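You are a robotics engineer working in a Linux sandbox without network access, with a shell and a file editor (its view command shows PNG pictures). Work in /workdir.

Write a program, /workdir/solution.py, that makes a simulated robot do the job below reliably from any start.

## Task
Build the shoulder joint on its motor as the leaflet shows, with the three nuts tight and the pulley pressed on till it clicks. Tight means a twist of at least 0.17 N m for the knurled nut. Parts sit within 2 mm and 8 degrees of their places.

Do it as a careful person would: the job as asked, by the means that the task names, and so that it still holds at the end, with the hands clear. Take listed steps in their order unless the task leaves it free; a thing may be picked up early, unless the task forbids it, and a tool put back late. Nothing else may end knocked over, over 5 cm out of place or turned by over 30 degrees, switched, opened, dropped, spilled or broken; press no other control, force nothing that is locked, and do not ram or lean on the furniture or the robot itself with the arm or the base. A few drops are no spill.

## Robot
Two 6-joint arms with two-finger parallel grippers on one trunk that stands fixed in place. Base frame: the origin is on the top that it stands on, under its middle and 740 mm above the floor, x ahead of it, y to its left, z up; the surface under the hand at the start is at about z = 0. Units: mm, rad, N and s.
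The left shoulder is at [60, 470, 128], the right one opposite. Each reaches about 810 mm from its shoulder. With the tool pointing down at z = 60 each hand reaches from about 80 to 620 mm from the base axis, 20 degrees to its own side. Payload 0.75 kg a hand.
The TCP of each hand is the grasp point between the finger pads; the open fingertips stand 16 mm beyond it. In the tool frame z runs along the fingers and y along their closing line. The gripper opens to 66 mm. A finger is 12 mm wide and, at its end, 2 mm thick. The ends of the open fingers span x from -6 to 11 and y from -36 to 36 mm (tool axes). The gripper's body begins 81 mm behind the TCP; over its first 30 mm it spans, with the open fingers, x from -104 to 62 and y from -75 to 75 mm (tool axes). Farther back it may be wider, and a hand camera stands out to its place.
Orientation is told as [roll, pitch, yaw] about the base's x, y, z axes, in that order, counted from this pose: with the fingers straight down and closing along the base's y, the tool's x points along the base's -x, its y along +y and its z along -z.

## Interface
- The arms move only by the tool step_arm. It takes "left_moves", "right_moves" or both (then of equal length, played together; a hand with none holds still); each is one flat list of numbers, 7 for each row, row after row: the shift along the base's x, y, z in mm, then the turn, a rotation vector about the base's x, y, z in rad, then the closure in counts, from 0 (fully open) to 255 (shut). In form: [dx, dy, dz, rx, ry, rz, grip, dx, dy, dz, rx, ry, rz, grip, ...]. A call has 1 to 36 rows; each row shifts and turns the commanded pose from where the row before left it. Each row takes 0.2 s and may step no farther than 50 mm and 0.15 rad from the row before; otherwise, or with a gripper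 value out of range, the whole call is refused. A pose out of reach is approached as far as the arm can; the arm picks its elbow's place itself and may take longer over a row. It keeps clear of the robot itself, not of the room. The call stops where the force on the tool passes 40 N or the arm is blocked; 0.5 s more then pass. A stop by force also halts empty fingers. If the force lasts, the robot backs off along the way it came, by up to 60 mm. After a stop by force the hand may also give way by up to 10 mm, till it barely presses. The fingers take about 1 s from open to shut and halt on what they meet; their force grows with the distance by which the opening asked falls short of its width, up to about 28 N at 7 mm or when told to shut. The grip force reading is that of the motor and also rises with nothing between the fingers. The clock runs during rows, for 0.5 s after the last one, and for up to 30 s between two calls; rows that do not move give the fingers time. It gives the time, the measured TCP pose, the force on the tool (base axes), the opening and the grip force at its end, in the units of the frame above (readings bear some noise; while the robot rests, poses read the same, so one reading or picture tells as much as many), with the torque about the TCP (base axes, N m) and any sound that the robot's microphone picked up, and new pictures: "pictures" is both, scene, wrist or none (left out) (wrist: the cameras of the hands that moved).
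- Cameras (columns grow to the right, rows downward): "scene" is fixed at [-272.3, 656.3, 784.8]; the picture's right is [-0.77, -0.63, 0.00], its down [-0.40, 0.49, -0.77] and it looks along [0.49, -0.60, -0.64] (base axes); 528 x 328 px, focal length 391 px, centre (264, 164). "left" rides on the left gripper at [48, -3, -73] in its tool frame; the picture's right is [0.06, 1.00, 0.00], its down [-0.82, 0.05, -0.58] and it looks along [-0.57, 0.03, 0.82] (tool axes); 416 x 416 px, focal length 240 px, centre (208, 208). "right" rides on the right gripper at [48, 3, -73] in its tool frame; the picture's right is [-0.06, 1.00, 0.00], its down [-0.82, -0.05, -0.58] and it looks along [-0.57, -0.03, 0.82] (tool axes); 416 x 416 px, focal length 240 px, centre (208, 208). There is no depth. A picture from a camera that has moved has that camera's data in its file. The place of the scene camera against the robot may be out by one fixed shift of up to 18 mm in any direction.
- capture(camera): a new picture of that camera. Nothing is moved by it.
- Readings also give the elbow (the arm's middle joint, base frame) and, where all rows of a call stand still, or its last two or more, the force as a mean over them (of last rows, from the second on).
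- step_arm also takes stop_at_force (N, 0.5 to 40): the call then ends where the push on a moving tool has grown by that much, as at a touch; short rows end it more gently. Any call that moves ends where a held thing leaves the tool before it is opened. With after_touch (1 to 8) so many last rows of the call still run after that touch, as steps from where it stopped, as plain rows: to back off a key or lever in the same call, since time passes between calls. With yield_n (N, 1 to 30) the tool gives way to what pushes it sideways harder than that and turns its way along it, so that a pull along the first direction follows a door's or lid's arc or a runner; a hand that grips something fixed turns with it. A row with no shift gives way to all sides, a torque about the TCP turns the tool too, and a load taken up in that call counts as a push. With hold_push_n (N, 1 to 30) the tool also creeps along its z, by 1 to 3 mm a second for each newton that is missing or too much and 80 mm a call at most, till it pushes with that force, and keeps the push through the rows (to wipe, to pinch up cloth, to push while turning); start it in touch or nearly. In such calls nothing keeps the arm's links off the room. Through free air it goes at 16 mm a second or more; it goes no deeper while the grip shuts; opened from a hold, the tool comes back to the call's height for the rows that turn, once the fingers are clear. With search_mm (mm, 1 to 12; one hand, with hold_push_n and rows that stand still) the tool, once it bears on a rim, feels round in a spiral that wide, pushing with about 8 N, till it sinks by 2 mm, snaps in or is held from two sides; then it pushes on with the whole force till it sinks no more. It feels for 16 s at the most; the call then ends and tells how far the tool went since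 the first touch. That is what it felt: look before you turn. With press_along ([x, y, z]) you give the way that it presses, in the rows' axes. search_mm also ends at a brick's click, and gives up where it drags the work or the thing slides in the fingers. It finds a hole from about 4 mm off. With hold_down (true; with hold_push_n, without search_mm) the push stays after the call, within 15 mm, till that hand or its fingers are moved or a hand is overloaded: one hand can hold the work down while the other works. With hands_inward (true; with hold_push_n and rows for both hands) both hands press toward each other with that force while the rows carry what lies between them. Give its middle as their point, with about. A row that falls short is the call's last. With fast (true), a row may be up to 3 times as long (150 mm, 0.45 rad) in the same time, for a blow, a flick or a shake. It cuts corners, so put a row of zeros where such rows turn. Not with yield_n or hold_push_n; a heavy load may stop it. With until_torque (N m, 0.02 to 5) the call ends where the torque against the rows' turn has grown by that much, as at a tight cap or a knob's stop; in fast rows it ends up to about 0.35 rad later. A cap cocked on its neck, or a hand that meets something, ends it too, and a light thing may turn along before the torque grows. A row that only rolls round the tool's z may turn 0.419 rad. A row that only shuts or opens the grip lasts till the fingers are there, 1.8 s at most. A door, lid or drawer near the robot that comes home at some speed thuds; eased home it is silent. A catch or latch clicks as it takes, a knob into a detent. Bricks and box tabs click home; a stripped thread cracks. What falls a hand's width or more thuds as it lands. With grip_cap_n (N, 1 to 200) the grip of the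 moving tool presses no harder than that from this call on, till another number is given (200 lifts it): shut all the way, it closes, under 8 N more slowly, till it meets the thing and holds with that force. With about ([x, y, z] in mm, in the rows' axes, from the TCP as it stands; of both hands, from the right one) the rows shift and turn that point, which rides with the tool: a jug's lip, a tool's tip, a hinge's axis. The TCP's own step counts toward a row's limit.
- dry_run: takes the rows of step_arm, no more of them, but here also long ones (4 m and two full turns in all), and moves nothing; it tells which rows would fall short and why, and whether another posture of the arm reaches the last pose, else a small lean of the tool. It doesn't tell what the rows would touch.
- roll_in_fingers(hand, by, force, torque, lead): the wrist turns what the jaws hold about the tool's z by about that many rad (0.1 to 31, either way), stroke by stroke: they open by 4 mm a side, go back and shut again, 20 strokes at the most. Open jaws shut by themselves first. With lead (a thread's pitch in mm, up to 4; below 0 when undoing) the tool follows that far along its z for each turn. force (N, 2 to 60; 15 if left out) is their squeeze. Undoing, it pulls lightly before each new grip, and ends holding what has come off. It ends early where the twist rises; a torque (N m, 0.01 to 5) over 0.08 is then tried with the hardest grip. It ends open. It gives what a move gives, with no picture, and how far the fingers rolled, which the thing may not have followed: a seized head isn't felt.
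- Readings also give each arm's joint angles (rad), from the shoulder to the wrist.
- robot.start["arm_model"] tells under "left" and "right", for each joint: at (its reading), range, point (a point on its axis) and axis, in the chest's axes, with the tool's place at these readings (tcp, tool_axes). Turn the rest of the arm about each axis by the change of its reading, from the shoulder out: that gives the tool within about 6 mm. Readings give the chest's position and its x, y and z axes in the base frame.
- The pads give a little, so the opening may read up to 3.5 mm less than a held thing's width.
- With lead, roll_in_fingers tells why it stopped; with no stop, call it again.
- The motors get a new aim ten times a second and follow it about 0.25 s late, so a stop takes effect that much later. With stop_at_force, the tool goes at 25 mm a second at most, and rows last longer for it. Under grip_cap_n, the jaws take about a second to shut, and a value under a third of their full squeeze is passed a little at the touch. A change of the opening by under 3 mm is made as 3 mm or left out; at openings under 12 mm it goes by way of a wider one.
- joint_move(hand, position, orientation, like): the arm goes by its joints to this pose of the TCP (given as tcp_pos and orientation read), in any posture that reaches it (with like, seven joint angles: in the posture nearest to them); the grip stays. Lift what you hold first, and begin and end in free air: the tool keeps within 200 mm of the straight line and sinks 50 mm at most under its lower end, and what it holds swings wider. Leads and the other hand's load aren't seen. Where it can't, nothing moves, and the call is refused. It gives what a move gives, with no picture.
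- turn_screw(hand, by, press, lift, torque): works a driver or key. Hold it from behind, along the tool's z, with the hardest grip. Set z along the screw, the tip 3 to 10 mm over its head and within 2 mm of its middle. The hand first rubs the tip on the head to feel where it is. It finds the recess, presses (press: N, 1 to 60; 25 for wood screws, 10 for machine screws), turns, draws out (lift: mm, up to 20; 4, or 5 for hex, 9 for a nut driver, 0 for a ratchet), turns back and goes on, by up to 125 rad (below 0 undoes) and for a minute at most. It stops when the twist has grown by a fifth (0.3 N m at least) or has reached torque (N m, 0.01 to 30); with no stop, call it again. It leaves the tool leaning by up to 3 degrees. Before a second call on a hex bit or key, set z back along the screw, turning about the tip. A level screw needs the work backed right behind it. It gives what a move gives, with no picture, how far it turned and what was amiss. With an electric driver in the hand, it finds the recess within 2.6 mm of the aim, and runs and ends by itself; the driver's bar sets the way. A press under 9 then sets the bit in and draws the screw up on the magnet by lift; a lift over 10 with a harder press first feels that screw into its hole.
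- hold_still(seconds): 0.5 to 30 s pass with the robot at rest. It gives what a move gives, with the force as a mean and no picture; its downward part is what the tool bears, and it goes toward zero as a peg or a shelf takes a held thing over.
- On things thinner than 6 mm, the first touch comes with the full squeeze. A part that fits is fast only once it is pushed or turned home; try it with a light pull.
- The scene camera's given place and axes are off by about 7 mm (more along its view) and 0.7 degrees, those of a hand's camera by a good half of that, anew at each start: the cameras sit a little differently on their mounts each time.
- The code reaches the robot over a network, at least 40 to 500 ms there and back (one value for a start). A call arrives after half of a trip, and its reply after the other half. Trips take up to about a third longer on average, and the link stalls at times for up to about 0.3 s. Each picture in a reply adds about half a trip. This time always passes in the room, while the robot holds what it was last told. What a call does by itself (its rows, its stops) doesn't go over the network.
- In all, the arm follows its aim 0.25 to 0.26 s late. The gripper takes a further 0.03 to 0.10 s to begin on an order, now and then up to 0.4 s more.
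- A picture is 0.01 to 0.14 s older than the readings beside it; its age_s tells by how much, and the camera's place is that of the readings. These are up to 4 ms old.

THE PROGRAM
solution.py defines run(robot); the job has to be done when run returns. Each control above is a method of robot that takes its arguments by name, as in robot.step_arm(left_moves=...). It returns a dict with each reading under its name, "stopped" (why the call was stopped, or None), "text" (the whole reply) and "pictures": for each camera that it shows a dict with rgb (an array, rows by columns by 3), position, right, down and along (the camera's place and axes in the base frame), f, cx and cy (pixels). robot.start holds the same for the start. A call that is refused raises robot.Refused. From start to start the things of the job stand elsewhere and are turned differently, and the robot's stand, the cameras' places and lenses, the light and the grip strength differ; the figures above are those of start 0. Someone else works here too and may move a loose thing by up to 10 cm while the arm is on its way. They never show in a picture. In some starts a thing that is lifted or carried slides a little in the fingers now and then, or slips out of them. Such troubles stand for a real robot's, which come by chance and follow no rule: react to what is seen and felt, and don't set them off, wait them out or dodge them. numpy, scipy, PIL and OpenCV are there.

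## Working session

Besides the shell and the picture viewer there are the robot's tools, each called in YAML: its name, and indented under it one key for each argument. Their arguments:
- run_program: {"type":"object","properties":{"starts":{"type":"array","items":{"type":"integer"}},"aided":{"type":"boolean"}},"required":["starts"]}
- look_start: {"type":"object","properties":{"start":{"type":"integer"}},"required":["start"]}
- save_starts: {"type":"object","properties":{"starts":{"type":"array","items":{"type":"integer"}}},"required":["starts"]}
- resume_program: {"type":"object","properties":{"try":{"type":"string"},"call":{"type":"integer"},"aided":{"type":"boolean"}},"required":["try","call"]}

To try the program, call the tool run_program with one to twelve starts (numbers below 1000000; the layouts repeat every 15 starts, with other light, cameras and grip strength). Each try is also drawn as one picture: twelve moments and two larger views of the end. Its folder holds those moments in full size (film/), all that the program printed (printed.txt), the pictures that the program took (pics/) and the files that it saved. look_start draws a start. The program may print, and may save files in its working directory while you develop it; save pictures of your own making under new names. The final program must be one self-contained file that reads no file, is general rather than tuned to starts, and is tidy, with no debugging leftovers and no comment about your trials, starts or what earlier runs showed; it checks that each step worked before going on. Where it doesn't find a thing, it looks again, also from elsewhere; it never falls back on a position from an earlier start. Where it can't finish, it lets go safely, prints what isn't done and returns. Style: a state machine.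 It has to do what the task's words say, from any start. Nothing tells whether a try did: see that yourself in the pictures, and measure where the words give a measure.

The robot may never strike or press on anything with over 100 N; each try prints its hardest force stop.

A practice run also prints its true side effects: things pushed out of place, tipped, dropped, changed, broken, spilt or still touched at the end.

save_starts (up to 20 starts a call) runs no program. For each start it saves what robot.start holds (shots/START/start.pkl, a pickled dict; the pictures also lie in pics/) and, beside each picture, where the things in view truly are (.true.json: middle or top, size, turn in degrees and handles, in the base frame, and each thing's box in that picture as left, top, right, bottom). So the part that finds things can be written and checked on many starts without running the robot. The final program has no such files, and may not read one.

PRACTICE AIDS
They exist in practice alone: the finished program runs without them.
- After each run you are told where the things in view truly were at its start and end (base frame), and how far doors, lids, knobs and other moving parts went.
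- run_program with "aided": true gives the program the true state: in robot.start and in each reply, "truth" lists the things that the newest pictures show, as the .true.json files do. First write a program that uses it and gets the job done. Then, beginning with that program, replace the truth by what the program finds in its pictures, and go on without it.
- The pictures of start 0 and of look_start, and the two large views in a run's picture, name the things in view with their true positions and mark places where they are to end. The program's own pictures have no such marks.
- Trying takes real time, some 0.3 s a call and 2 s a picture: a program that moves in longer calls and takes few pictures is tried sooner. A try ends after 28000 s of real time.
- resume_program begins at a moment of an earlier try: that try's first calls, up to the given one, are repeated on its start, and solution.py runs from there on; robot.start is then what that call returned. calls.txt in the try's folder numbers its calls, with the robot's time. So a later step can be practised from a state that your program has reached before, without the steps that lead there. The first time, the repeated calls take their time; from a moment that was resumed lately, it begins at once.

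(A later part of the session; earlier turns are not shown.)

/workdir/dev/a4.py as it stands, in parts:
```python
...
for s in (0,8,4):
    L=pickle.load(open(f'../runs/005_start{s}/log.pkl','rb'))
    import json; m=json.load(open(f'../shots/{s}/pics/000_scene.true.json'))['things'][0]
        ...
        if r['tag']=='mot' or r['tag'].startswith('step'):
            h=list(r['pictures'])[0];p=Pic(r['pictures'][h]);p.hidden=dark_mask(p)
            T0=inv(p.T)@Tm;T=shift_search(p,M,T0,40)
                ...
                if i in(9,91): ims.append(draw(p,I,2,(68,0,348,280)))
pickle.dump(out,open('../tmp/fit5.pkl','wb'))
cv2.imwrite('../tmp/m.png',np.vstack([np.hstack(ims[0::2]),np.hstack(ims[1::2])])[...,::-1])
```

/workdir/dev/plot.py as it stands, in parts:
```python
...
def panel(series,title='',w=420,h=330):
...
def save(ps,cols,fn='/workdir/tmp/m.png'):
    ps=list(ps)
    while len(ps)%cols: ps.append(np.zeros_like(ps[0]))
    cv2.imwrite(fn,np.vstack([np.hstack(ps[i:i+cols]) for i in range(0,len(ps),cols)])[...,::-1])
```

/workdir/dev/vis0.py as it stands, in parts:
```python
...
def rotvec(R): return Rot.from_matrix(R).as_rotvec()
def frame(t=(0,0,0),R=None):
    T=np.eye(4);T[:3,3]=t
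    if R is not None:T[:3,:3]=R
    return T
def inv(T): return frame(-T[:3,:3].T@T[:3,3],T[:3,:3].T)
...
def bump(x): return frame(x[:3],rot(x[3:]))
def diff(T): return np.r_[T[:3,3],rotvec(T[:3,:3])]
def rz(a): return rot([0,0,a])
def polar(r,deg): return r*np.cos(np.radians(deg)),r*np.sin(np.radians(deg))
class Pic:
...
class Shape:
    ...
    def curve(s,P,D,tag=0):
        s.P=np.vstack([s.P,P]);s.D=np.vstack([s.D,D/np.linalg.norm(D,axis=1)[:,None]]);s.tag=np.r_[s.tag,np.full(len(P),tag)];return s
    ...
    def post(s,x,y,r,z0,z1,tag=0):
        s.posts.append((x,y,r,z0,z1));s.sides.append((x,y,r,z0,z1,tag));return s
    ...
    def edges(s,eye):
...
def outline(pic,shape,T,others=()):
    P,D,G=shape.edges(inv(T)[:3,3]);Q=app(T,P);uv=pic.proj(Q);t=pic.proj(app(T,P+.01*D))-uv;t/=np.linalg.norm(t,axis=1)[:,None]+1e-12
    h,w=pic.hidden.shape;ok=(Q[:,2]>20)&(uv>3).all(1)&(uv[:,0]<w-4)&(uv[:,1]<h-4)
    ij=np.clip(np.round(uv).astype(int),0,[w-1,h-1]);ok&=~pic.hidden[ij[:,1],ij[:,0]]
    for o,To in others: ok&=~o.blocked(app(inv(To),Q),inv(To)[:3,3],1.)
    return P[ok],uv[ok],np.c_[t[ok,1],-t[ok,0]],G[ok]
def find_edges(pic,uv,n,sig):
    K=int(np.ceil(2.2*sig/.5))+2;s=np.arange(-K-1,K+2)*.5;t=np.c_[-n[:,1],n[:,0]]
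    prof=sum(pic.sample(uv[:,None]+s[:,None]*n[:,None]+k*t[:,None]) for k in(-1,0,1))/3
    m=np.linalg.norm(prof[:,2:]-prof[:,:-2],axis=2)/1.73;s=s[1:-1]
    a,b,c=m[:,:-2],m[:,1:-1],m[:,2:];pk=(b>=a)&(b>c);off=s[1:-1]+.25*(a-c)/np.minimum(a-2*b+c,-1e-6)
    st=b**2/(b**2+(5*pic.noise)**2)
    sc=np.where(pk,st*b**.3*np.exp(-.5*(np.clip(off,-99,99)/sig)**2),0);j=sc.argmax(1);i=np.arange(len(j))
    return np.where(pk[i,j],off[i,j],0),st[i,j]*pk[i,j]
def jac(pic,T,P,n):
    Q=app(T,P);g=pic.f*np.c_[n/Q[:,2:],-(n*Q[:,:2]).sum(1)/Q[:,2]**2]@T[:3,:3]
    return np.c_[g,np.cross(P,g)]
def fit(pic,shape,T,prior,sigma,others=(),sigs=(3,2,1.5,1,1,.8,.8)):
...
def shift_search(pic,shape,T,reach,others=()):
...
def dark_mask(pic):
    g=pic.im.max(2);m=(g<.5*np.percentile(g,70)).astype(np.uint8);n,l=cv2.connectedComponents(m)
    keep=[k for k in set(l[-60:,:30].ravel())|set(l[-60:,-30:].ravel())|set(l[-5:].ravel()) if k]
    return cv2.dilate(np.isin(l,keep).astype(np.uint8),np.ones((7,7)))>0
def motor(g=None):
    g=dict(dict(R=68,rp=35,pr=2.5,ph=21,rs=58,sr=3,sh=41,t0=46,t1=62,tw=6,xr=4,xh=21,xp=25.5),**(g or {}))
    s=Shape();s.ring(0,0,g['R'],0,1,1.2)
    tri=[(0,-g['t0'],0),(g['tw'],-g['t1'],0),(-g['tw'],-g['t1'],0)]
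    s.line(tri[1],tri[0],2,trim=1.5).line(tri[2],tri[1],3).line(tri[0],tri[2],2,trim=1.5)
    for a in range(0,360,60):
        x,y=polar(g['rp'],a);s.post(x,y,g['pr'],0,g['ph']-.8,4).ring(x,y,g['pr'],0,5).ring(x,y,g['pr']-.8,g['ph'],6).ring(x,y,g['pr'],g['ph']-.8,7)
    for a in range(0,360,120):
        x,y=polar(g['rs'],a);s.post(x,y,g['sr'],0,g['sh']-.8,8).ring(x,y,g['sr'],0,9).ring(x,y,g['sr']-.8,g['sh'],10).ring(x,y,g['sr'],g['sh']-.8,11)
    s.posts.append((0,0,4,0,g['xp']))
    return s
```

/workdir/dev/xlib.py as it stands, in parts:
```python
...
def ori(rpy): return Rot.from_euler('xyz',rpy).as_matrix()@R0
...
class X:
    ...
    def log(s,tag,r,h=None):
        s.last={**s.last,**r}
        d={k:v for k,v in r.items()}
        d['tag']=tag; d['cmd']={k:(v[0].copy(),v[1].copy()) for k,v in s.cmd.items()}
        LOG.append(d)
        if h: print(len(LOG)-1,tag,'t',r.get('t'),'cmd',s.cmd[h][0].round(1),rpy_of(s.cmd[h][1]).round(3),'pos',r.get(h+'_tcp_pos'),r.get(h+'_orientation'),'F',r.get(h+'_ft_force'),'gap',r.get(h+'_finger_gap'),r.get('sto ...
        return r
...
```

View /workdir/tmp/m.png

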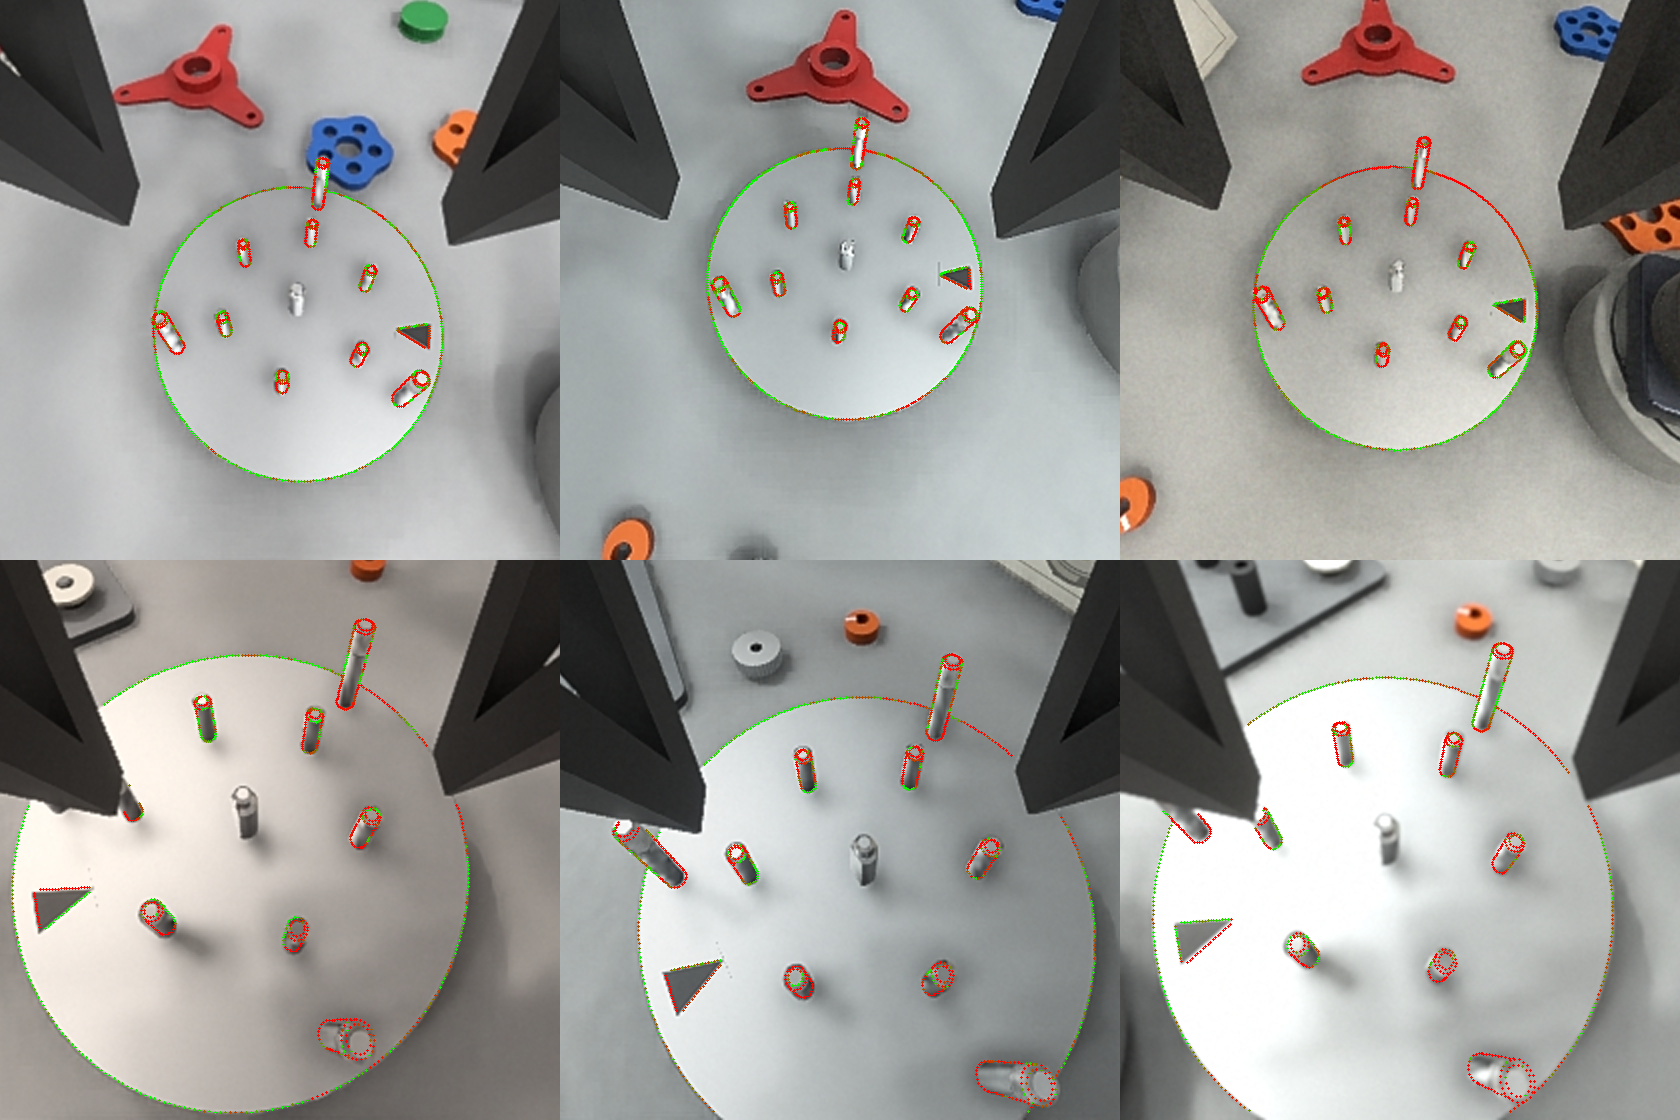

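```bash
cd /workdir/dev; cat > a5.py <<'EOF'
import pickle,sys
from vis0 import *
np.set_printoptions(precision=2,suppress=True,linewidth=200)
F=pickle.load(open('../tmp/fit5.pkl','rb'));Ls={s:pickle.load(open(f'../runs/005_start{s}/log.pkl','rb')) for s in(0,8,4)}
F=[f for f in F if Ls[f['s']][f['i']]['tag']=='mot' and f['score']>.45]
for f in F: f['p']=Pic(Ls[f['s']][f['i']]['pictures'][f['h']]);f['p'].hidden=dark_mask(f['p'])
g=dict(R=68,rp=35,pr=2.5,ph=21,pc=.8,rs=58,sr=3,sh=41,sc=.8,t0=46,t1=62,tw=6,rz=0,tz=0,ta=0,sz=0,pz=0)
def mk(g,dl=None,e=0):
    g=dict(g); g0=dict(g)
    if dl: g[dl]+=e
    s=Shape()
    def ring(x,y,r,z,tag,n):
        a=np.linspace(0,2*np.pi,n,endpoint=False);s.curve(np.c_[x+r*np.cos(a),y+r*np.sin(a),z+0*a],np.c_[-np.sin(a),np.cos(a),0*a],tag)
    def line(a,b,tag,n):
        a=np.array(a,float);b=np.array(b,float);t=np.linspace(.12,.88,n);s.curve(a+t[:,None]*(b-a),np.tile(b-a,(n,1)),tag)
    ring(0,0,g['R'],g['rz'],1,350)
    tri=np.array([(0,-g['t0'],g['tz']),(g['tw'],-g['t1'],g['tz']),(-g['tw'],-g['t1'],g['tz'])])+[g['ta'],0,0]
    line(tri[1],tri[0],2,18);line(tri[2],tri[1],3,14);line(tri[0],tri[2],2,18)
    for a in range(0,360,60):
        x,y=polar(g['rp'],a);s.post(x,y,g['pr'],0,g0['ph']-1,4);ring(x,y,g['pr'],g['pz'],5,20);ring(x,y,g['pr']-g['pc'],g['ph'],6,14)
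    for a in range(0,360,120):
        x,y=polar(g['rs'],a);s.post(x,y,g['sr'],0,g0['sh']-1,8);ring(x,y,g['sr'],g['sz'],9,24);ring(x,y,g['sr']-g['sc'],g['sh'],10,18)
    s.posts.append((0,0,4,0,25))
    return s
keys=['rp','pr','ph','pc','rs','sr','sh','sc','t0','t1','tw','rz','tz','ta','sz']
cams=sorted({(f['s'],f['h']) for f in F})
for it in range(5):
    M=mk(g);Ms=[mk(g,k,1e-3) for k in keys];nk=len(keys);N=nk+2*len(cams);H=np.eye(N)*1e-3;b=np.zeros(N);st={};sc=[]
    for f in F:
        p=f['p'];f['T'],I=fit(p,M,f['T'],f['T'],[10,10,10,.1,.1,.1],sigs=(2,1.5,1,1));sc.append(I['score'])
        eye=inv(f['T'])[:3,3];B=np.zeros((len(I['P']),N))
        from scipy.spatial import cKDTree
        M0=mk(g);po=M0.posts;M0.posts=[];P0=M0.edges(eye)[0];j=cKDTree(P0).query(I['P'])[1]
        for k,m in enumerate(Ms):
            m.posts=[];P1=m.edges(eye)[0]
            if len(P1)==len(P0): B[:,k]=(I['A'][:,:3]*(P1-P0)[j]).sum(1)/1e-3
        x=(I['uv']-p.c)/p.f;c=cams.index((f['s'],f['h']));B[:,nk+2*c]=(x*I['n']).sum(1)*(x**2).sum(1)*p.f*.01;B[:,nk+2*c+1]=(x*I['n']).sum(1)*p.f*.01
        w=I['ww'];A=I['A'];Bm=B-A@np.linalg.solve(I['H'],A.T@(B*w[:,None]));H+=Bm.T@(Bm*w[:,None]);b+=Bm.T@(w*I['r'])
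        for t in set(I['G']): st.setdefault(t,[]).append((w[I['G']==t].mean()))
    x=np.linalg.solve(H[:nk,:nk],b[:nk])
    for k,d in zip(keys,x): g[k]+=1.5*d
    print(np.mean(sc),{k:round(float(g[k]),2) for k in keys})
print({int(t):round(float(np.mean(v)),2) for t,v in st.items()})
print(np.linalg.solve(H,b)[nk:].reshape(-1,2).T)
EOF
time python3 a5.py
```

```text
0.6209390552454147 {'rp': 35.05, 'pr': 2.57, 'ph': 21.54, 'pc': 0.85, 'rs': 58.12, 'sr': 2.95, 'sh': 41.15, 'sc': 0.75, 't0': 46.41, 't1': 62.15, 'tw': 5.87, 'rz': 0.0, 'tz': 0.53, 'ta': 0.07, 'sz': 0.56}
0.6657482122958766 {'rp': 35.1, 'pr': 2.66, 'ph': 22.06, 'pc': 0.92, 'rs': 58.21, 'sr': 2.91, 'sh': 41.3, 'sc': 0.74, 't0': 46.58, 't1': 62.25, 'tw': 5.86, 'rz': -0.04, 'tz': 0.66, 'ta': 0.07, 'sz': 0.6}
0.6970601676557069 {'rp': 35.15, 'pr': 2.73, 'ph': 22.28, 'pc': 0.98, 'rs': 58.29, 'sr': 2.9, 'sh': 41.53, 'sc': 0.77, 't0': 46.58, 't1': 62.28, 'tw': 5.87, 'rz': -0.12, 'tz': 0.64, 'ta': 0.06, 'sz': 0.42}
0.7153772225326139 {'rp': 35.18, 'pr': 2.79, 'ph': 22.29, 'pc': 1.04, 'rs': 58.34, 'sr': 2.89, 'sh': 41.72, 'sc': 0.84, 't0': 46.6, 't1': 62.3, 'tw': 5.87, 'rz': -0.19, 'tz': 0.57, 'ta': 0.05, 'sz': 0.26}
0.724100459498029 {'rp': 35.21, 'pr': 2.83, 'ph': 22.24, 'pc': 1.08, 'rs': 58.37, 'sr': 2.9, 'sh': 41.75, 'sc': 0.88, 't0': 46.61, 't1': 62.32, 'tw': 5.88, 'rz': -0.22, 'tz': 0.51, 'ta': 0.06, 'sz': 0.17}
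{1: 0.66, 2: 0.88, 3: 0.71, 4: 0.39, 5: 0.53, 6: 0.56, 8: 0.43, 9: 0.57, 10: 0.52}
[[-0.07 -0.05 -0.   -0.02 -0.07 -0.06]
 [-0.17 -0.06 -0.15  0.05 -0.15 -0.12]]
real	0m9.819s
user	0m9.720s
sys	0m0.308s
```

```bash
cd /workdir/dev; sed -i "s/^g=dict(R=68.*/g=dict(R=67.7,rp=35,pr=2.95,ph=22,pc=1.2,rs=58,sr=2.95,sh=41.5,sc=1,t0=46.3,t1=62,tw=5.85,rz=0,tz=0.3,ta=0,sz=0,pz=0)/; s/^keys=\['rp',/keys=['R',/; s/range(5)/range(8)/" a5.py; python3 a5.py | tail -6; cd ..; python3 - <<'EOF'
import pickle,numpy as np,cv2
ims=[]
for s,i in ((0,10),(0,91),(8,91),(0,79),(8,73),(8,95)):
    L=pickle.load(open(f'runs/005_start{s}/log.pkl','rb'))
    p=list(L[i]['pictures'].values())[0]['rgb']
    ims.append(cv2.resize(p[90:200,150:260][::-1,::-1],None,fx=5,fy=5,interpolation=cv2.INTER_CUBIC))
cv2.imwrite('tmp/m.png',np.vstack([np.hstack(ims[:3]),np.hstack(ims[3:])])[...,::-1])
EOF
```

```text
0.725824892268941 {'R': 67.52, 'pr': 2.89, 'ph': 21.92, 'pc': 1.14, 'rs': 58.0, 'sr': 2.9, 'sh': 41.35, 'sc': 0.91, 't0': 46.29, 't1': 61.89, 'tw': 5.84, 'rz': -0.29, 'tz': 0.37, 'ta': 0.07, 'sz': 0.04}
0.725862266957463 {'R': 67.52, 'pr': 2.89, 'ph': 21.92, 'pc': 1.14, 'rs': 58.0, 'sr': 2.9, 'sh': 41.35, 'sc': 0.91, 't0': 46.29, 't1': 61.89, 'tw': 5.84, 'rz': -0.29, 'tz': 0.37, 'ta': 0.07, 'sz': 0.04}
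0.7258276346686997 {'R': 67.52, 'pr': 2.89, 'ph': 21.92, 'pc': 1.14, 'rs': 58.0, 'sr': 2.9, 'sh': 41.35, 'sc': 0.91, 't0': 46.29, 't1': 61.89, 'tw': 5.84, 'rz': -0.29, 'tz': 0.37, 'ta': 0.07, 'sz': 0.04}
{1: 0.66, 2: 0.88, 3: 0.71, 4: 0.41, 5: 0.56, 6: 0.57, 8: 0.44, 9: 0.58, 10: 0.57}
[[-0.06 -0.03  0.03 -0.02 -0.05 -0.01]
 [-0.12 -0.02 -0.06  0.05 -0.11 -0.04]]
```

View /workdir/tmp/m.png

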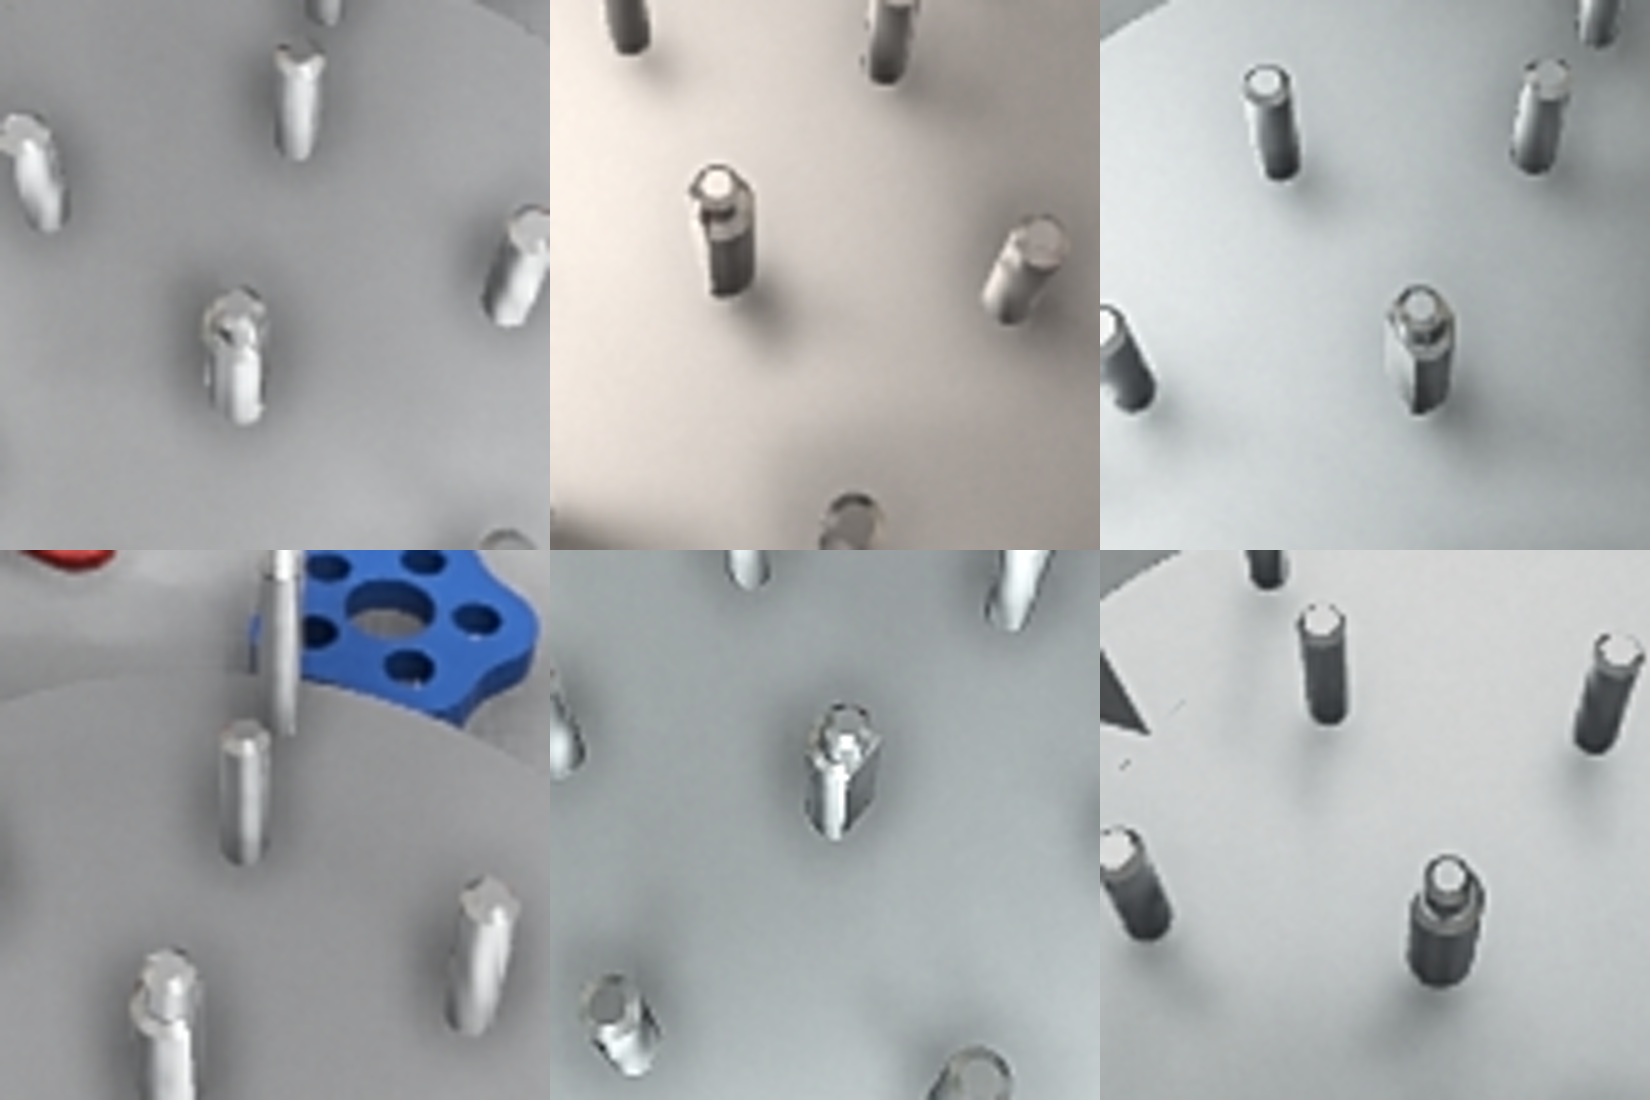

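```bash
cd /workdir/dev; python3 - <<'EOF'
s=open('vis0.py').read()
s=s[:s.index('def motor(')]+'''def motor():
    s=Shape();s.ring(0,0,67.52,-.29,1,1.2)
    tri=[(0,-46.3,.37),(5.85,-61.9,.37),(-5.85,-61.9,.37)]
    s.line(tri[1],tri[0],2,trim=1.5).line(tri[2],tri[1],3).line(tri[0],tri[2],2,trim=1.5)
    for a in range(0,360,60):
        x,y=polar(35,a);s.post(x,y,2.9,0,20.8,4).ring(x,y,2.9,0,5).ring(x,y,1.75,21.92,6)
    for a in range(0,360,120):
        x,y=polar(58,a);s.post(x,y,2.9,0,40.4,8).ring(x,y,2.9,0,9).ring(x,y,2.0,41.35,10)
    s.posts.append((0,0,4.5,0,26))
    return s
'''
open('vis0.py','w').write(s)
EOF
cat > a6.py <<'EOF'
import pickle,sys,json
from vis0 import *; from kin import Kin,J; from xlib import ori; import plot
np.set_printoptions(precision=2,suppress=True,linewidth=200)
F=pickle.load(open('../tmp/fit5.pkl','rb'));Ls={s:pickle.load(open(f'../runs/005_start{s}/log.pkl','rb')) for s in(0,8,4)}
M=motor();ps=[]
for s in (0,8,4):
    m=json.load(open(f'../shots/{s}/pics/000_scene.true.json'))['things'][0]
    Tm=frame([*m['centre'][:2],43.6],rz(np.radians(m['yaw'])));E=[];last={}
    for f in F:
        if f['s']!=s: continue
        r=Ls[s][f['i']];h=f['h'];p=Pic(r['pictures'][h]);p.hidden=dark_mask(p)
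        T0=inv(p.T@last.get(h,np.eye(4)))@Tm;T=shift_search(p,M,T0,30)
        T,I=fit(p,M,T,T,[10,10,10,.1,.1,.1],sigs=(5,4,3,3,2,2,1.5,1,1,.8,.8))
        f['T']=T;f['Tc']=Tm@inv(T);f['score']=I['score'];last[h]=inv(p.T)@f['Tc'];f['Tread']=frame(r[h+'_tcp_pos'],ori(r[h+'_orientation']));f['mount']=inv(f['Tread'])@p.T;f['cov']=np.linalg.inv(I['H'])
        f['Tt']=f['Tc']@inv(f['mount']);f['tag']=r['tag'];f['q']=np.array(r[h+'_joint angles'])[J];f['w']=np.r_[r[h+'_ft_force'],r[h+'_ft_torque']]
    S=[f for f in F if f['s']==s and f['tag'].startswith('step')];t=np.arange(len(S))
    print(s,np.array([diff(f['mount']) for f in S]).mean(0),np.array([diff(f['mount']) for f in S]).std(0)*[1,1,1,1e3,1e3,1e3],min(f['score'] for f in F if f['s']==s))
    m0=S[0]['mount']
    pt=np.array([(f['Tc']@inv(m0))[:3,3] for f in S]);pr=np.array([f['Tread'][:3,3] for f in S]);er=np.degrees([rotvec(f['Tt'][:3,:3]@f['Tread'][:3,:3].T) for f in S])
    e=pt-pr
    ps+=[plot.panel([(t,pr[:,i]-pr[0,i],i,'-') for i in range(3)]+[(t,pt[:,i]-pt[0,i],i,'.') for i in range(3)],'read / true',560),plot.panel([(t,e[:,i]-e[:,i].mean(),i,'.-') for i in range(3)],'true-read mm',560),plot.panel([(t,er[:,i]-er[:,i].mean(),i,'.-') for i in range(3)],'deg',560)]
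plot.save(ps,3);pickle.dump(F,open('../tmp/fit6.pkl','wb'))
EOF
python3 a6.py
```

```text
0 [ 47.71  -2.43 -73.2   -0.49  -0.46   1.46] [0.14 0.13 0.15 0.6  0.54 0.47] 0.2706096949929213
8 [ 47.57  -3.52 -73.26  -0.49  -0.46   1.46] [0.13 0.18 0.13 0.73 0.72 0.68] 0.7010952035884191
4 [ 48.21  -2.75 -73.19  -0.49  -0.46   1.46] [0.16 0.17 0.14 0.87 0.77 0.51] 0.49751272497249355
```

View /workdir/tmp/m.png

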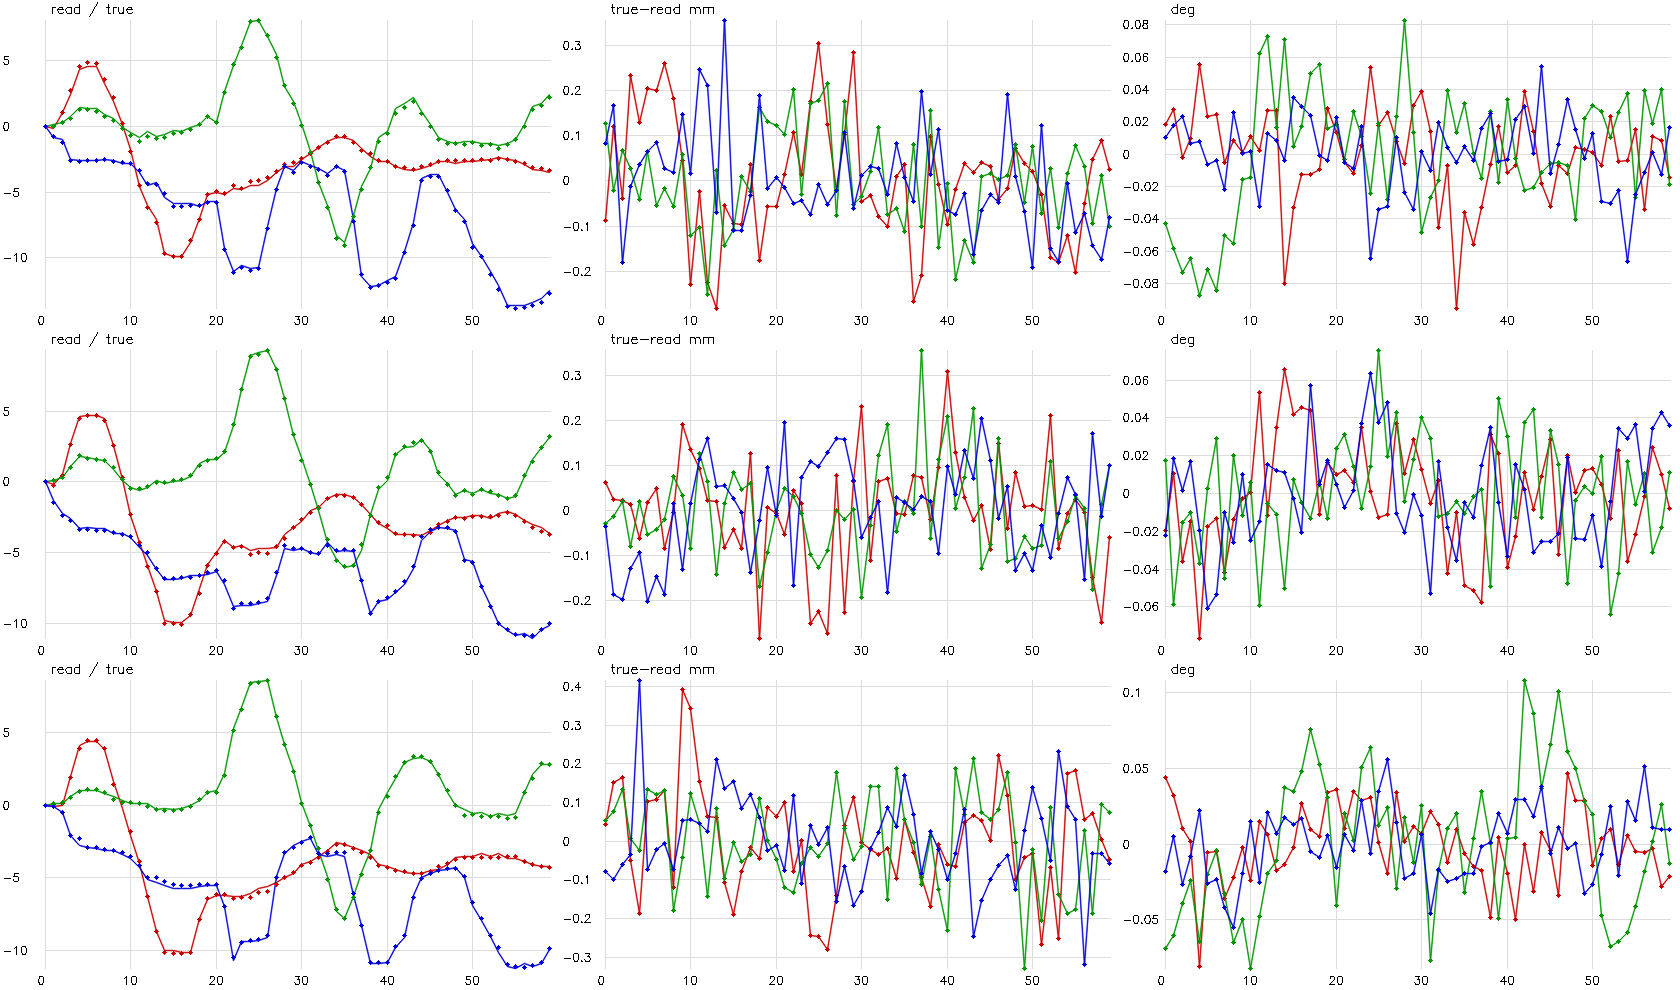

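```bash
cd /workdir/dev; cat > a7.py <<'EOF'
import pickle,sys,json
from vis0 import *; from kin import Kin,J; from xlib import ori; import plot
from scipy.optimize import least_squares
np.set_printoptions(precision=2,suppress=True,linewidth=200)
F=pickle.load(open('../tmp/fit6.pkl','rb'))
for s in (0,8,4):
  st=pickle.load(open(f'../shots/{s}/start.pkl','rb'))
  for h in('left','right'):
    K=Kin(st['arm_model'][h]);S=[f for f in F if f['s']==s and f['h']==h and f['score']>.5 and (f['tag']=='mot' or f['i']%10==0)]
    m0=bump(np.mean([diff(f['mount']) for f in S],0))
    for f in S:
        Tr=f['Tread']@f['mount']@inv(m0);f['qq']=K.ik(Tr[:3,3],Tr[:3,:3],f['q'])
    Tm=S[0]['Tc']@S[0]['T']
    def res(x):
        o=[]
        for f in S:
            p,R,_=K.fk(f['qq']+x[:6]/100);Tt=frame(p,R)
            Tv=Tm@bump([x[12],x[13],x[14],0,0,x[15]/100])@inv(f['T'])@inv(bump(np.r_[x[6:9],x[9:12]/100])@m0)
            d=diff(inv(Tt)@Tv);o+=list(d*[1,1,1,200,200,200])
        return np.r_[np.array(o)/.2,x/[3,3,3,3,3,3,3,3,3,.5,.5,.5,.5,.5,.3,1]]
    r=least_squares(res,np.zeros(16));e=r.fun[:-16].reshape(-1,6)*.2
    print(s,h,len(S),'dq(crad)',r.x[:6],'mount',r.x[6:9],r.x[9:12],'motor',r.x[12:],'\n    rms mm',e[:,:3].std(0),'deg',np.degrees(e[:,3:].std(0)/200),diff(m0)[:3])
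EOF
python3 a7.py; cd ..; python3 - <<'EOF'
import pickle,numpy as np,cv2
L=pickle.load(open(f'runs/005_start0/log.pkl','rb'))
ims=[list(r['pictures'].values())[0]['rgb'] for r in L if r['tag'] in('gap','other')]
print([(r.get('left_finger_gap'),r.get('right_finger_gap')) for r in L if r['tag']=='gap'])
ims=ims[:5]+ims[-3:]
ims=[(255*(i[::-1,::-1]/255.)**.6).astype(np.uint8) for i in ims]
cv2.imwrite('tmp/m.png',np.vstack([np.hstack(ims[:4]),np.hstack(ims[4:])])[...,::-1])
EOF
```

```text
0 left 14 dq(crad) [ 2.2  -0.13  0.1  -1.48 -4.21 -1.89] mount [ 1.98  1.77 -2.08] [ 0.62 -0.26  0.05] motor [ 1.66  0.29 -0.12 -0.83] 
    rms mm [0.16 0.16 0.22] deg [0.05 0.06 0.04] [ 47.69  -2.53 -73.23]
0 right 13 dq(crad) [ 0.23  1.4  -0.67 -3.55  2.86  0.79] mount [-0.69  0.29 -2.75] [0.4  0.29 0.02] motor [ 1.22 -0.41 -0.06  0.26] 
    rms mm [0.2  0.33 0.2 ] deg [0.06 0.06 0.04] [ 47.55   1.87 -73.08]
8 left 19 dq(crad) [-1.89 -0.16  0.22  3.2   1.24 -1.09] mount [ 1.43 -1.65  1.21] [-0.36  0.36  0.03] motor [ 0.69 -0.04 -0.13  1.  ] 
    rms mm [0.19 0.09 0.15] deg [0.03 0.07 0.04] [ 47.59  -3.39 -73.25]
8 right 13 dq(crad) [ 0.2  -0.3   0.7   0.79 -2.76 -2.28] mount [-4.77  4.83 -4.1 ] [ 0.4   0.07 -0.06] motor [-0.59  0.32 -0.04  0.57] 
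    rms mm [0.13 0.11 0.11] deg [0.06 0.08 0.04] [ 49.14   4.21 -72.53]
4 left 18 dq(crad) [ 0.03 -1.   -0.11  1.81 -1.47 -5.94] mount [ 1.01 -1.73  6.9 ] [-0.15  0.04  0.17] motor [ 0.23  0.03  0.11 -0.24] 
    rms mm [0.21 0.35 0.27] deg [0.07 0.06 0.05] [ 48.12  -2.67 -73.14]
4 right 13 dq(crad) [ 0.83 -0.33  0.65 -3.48  0.62  1.38] mount [-2.06  3.8  -0.59] [-0.41 -0.09  0.04] motor [ 0.37 -0.09  0.19 -0.02] 
    rms mm [0.25 0.33 0.35] deg [0.13 0.14 0.11] [ 46.76   2.93 -73.22]
[(66.0, 66.0), (45.0, 66.0), (25.1, 66.0), (12.0, 66.0), (0.0, 66.0), (65.5, 66.0), (65.5, 66.0), (65.5, 45.0), (65.5, 25.1), (65.5, 12.0), (65.5, 0.0), (65.5, 66.0)]
```

View /workdir/tmp/m.png

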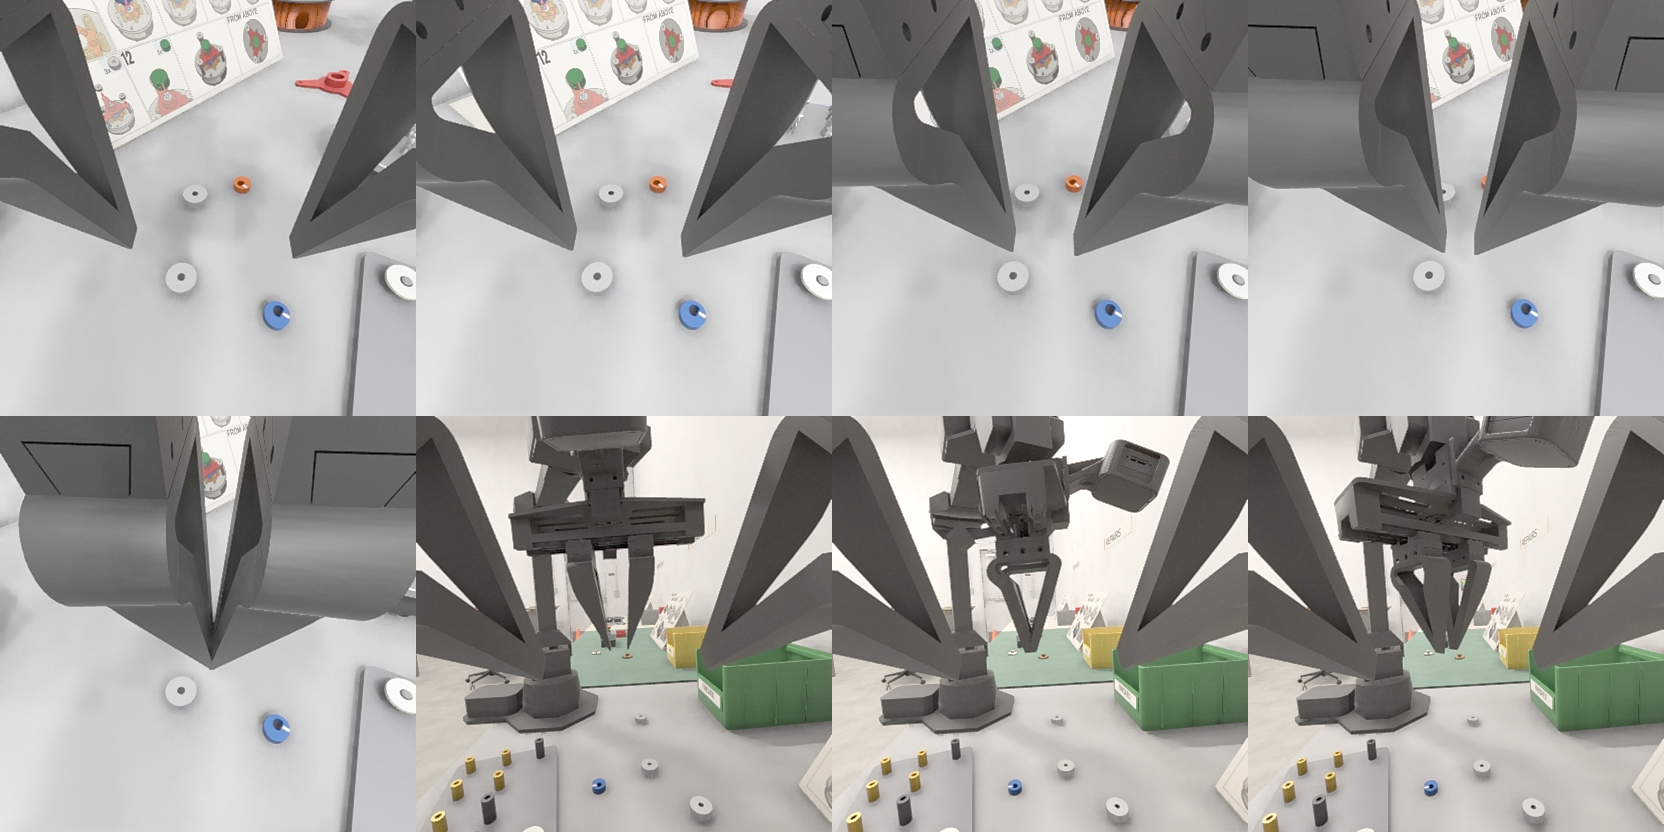

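```bash
cd /workdir; python3 - <<'EOF'
import pickle,numpy as np,cv2
L=pickle.load(open(f'runs/005_start0/log.pkl','rb'))
ims=[list(r['pictures'].values())[0]['rgb'] for r in L if r['tag'] in('gap','other')]
def z(im,x0,y0,w,h,k):
    a=cv2.resize((255*(im[y0:y0+h,x0:x0+w]/255.)**.6).astype(np.uint8),None,fx=k,fy=k,interpolation=cv2.INTER_CUBIC)
    for x in range(x0+(-x0)%10,x0+w,10): cv2.line(a,((x-x0)*k,0),((x-x0)*k,6),(255,0,0));cv2.putText(a,str(x),((x-x0)*k-10,16),0,.35,(255,0,0))
    for y in range(y0+(-y0)%10,y0+h,10): cv2.line(a,(0,(y-y0)*k),(6,(y-y0)*k),(255,0,0));cv2.putText(a,str(y),(8,(y-y0)*k+4),0,.35,(255,0,0))
    return a
top=np.hstack([z(ims[2],130,140,160,110,5),z(ims[0],260,140,160,110,5)[:,:780],np.zeros((550,40,3),np.uint8)])
bot=np.hstack([z(ims[-3],170,170,108,130,5),z(ims[-2],170,170,108,130,5),z(ims[-1],160,170,108,130,5)])
cv2.imwrite('tmp/m.png',np.vstack([top,bot])[...,::-1])
EOF
```

```text
(no output)
```

View /workdir/tmp/m.png

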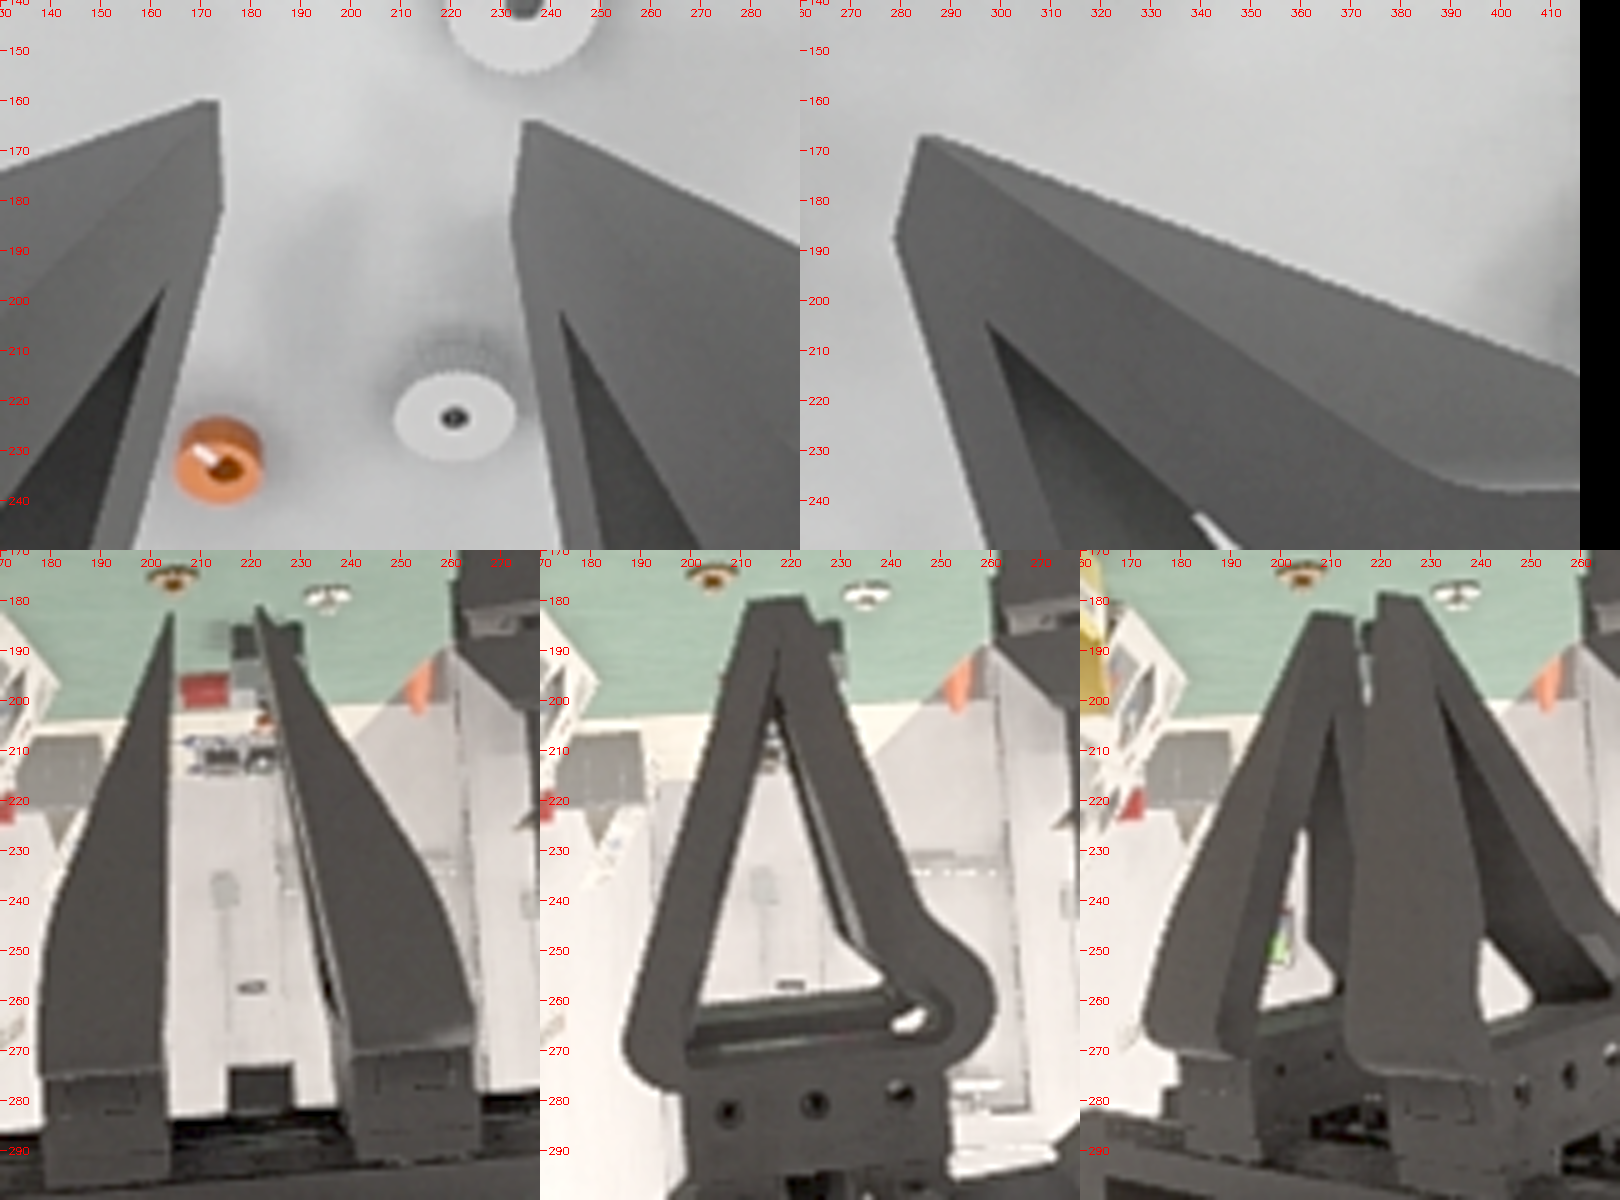

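```bash
cd /workdir/dev; cat > a8.py <<'EOF'
import pickle,sys,json
from vis0 import *; from xlib import ori
np.set_printoptions(precision=2,suppress=True,linewidth=200)
def fingers(g,gap):
    xa,xb,t,sxf,syf,sxn,syn,y0=g;s=Shape()
    def line(a,b,tag,n,t0=.15,t1=.85):
        a=np.array(a,float);b=np.array(b,float);t=np.linspace(t0,t1,n);s.curve(a+t[:,None]*(b-a),np.tile(b-a,(n,1)),tag)
    for k in(-1,1):
        y=gap/2+y0
        line([xa,k*y,16],[xb,k*y,16],1,20);line([xb,k*y,16],[xb-sxf*40,k*(y+syf*40),-24],2,50,.05,1)
        line([xa,k*(y+t),16],[xa+sxn*25,k*(y+t+syn*25),-9],3,40,.08,1);line([xa,k*y,16],[xa,k*(y+t),16],4,3,.35,.65)
    return s
D=[]
for s in(0,8,4):
    L=pickle.load(open(f'../runs/005_start{s}/log.pkl','rb'))
    for h in('left','right'):
        R=[r for r in L if r['tag']=='gap' and h in r['pictures']][:4];P=[Pic(r['pictures'][h]) for r in R]
        m=bump(np.mean([diff(inv(frame(r[h+'_tcp_pos'],ori(r[h+'_orientation'])))@p.T) for r,p in zip(R,P)],0))
        D.append(dict(P=P,gap=[r[h+'_finger_gap'] for r in R],T0=inv(m),T=None))
g=np.array([6,-4.5,1.2,.33,.09,.35,.4,0])
for it in range(14):
    N=8+6*len(D);H=np.zeros((N,N));b=np.zeros(N);H[:8,:8]=np.eye(8)*1e-2;sc=[]
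    for k,d in enumerate(D):
        if d['T'] is None:
            T=d['T0']
            Ts=[shift_search(p,fingers(g,gp),T,25) for p,gp in zip(d['P'],d['gap'])];d['T']=Ts[-1]
        sl=slice(8+6*k,14+6*k);W=np.diag(1/np.array([3,3,3,.004,.004,.004])**2);H[sl,sl]+=W;b[sl]-=W@diff(inv(d['T0'])@d['T'])
        for p,gp in zip(d['P'],d['gap']):
            sh=fingers(g,gp);P,uv,n,G=outline(p,sh,d['T']);sig=max(1,8*.7**it);e,w=find_edges(p,uv,n,sig);w=w/(1+(e/sig)**2)**2*.2
            from scipy.spatial import cKDTree
            j=cKDTree(sh.P).query(P)[1];A=np.zeros((len(P),N));A[:,sl]=jac(p,d['T'],P,n)
            for i in range(8): A[:,i]=(A[:,sl][:,:3]*(fingers(g+1e-4*np.eye(8)[i],gp).P-sh.P)[j]).sum(1)/1e-4
            H+=A.T@(A*w[:,None]);b+=A.T@(w*e);sc.append(np.median(abs(e)))
    x=np.linalg.solve(H,b);g+=x[:8]
    for k,d in enumerate(D): d['T']=d['T']@bump(x[8+6*k:14+6*k])
print(np.round(g,3).tolist(),np.array(sc))
for d in D: print(diff(inv(d['T'])@d['T0'])*[1,1,1,100,100,100], inv(d['T'])[:3,3])
print(np.sqrt(np.diag(np.linalg.inv(H)))[:14])
EOF
python3 a8.py
```

```text
[8.877, -1.084, 1.584, 0.36, 0.1, 0.192, 0.457, -0.045] [0.1  0.06 0.11 0.12 0.12 0.11 0.15 0.12 0.1  0.09 0.2  0.11 0.07 0.07 0.11 0.11 0.07 0.08 0.1  0.12 0.09 0.11 0.19 0.2 ]
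[ 2.76  1.46 -2.    0.22 -0.08  0.  ] [ 50.36  -0.87 -75.4 ]
[ 0.26  0.94 -1.66  0.12  0.05  0.67] [ 47.32   3.43 -74.75]
[ 1.83 -0.88  1.51 -0.22  0.1  -0.26] [ 49.51  -4.73 -71.81]
[-5.31  3.73 -4.19  0.45  0.04 -0.16] [ 44.28   7.96 -76.86]
[ 0.88 -1.82  6.26 -0.12 -0.08 -0.11] [ 49.16  -4.7  -66.9 ]
[-0.44  3.15 -1.37 -0.01 -0.04  0.23] [ 46.23   6.53 -74.49]
[1.21 1.22 0.24 0.01 0.   0.01 0.02 0.05 1.21 0.05 0.29 0.   0.   0.  ]
```

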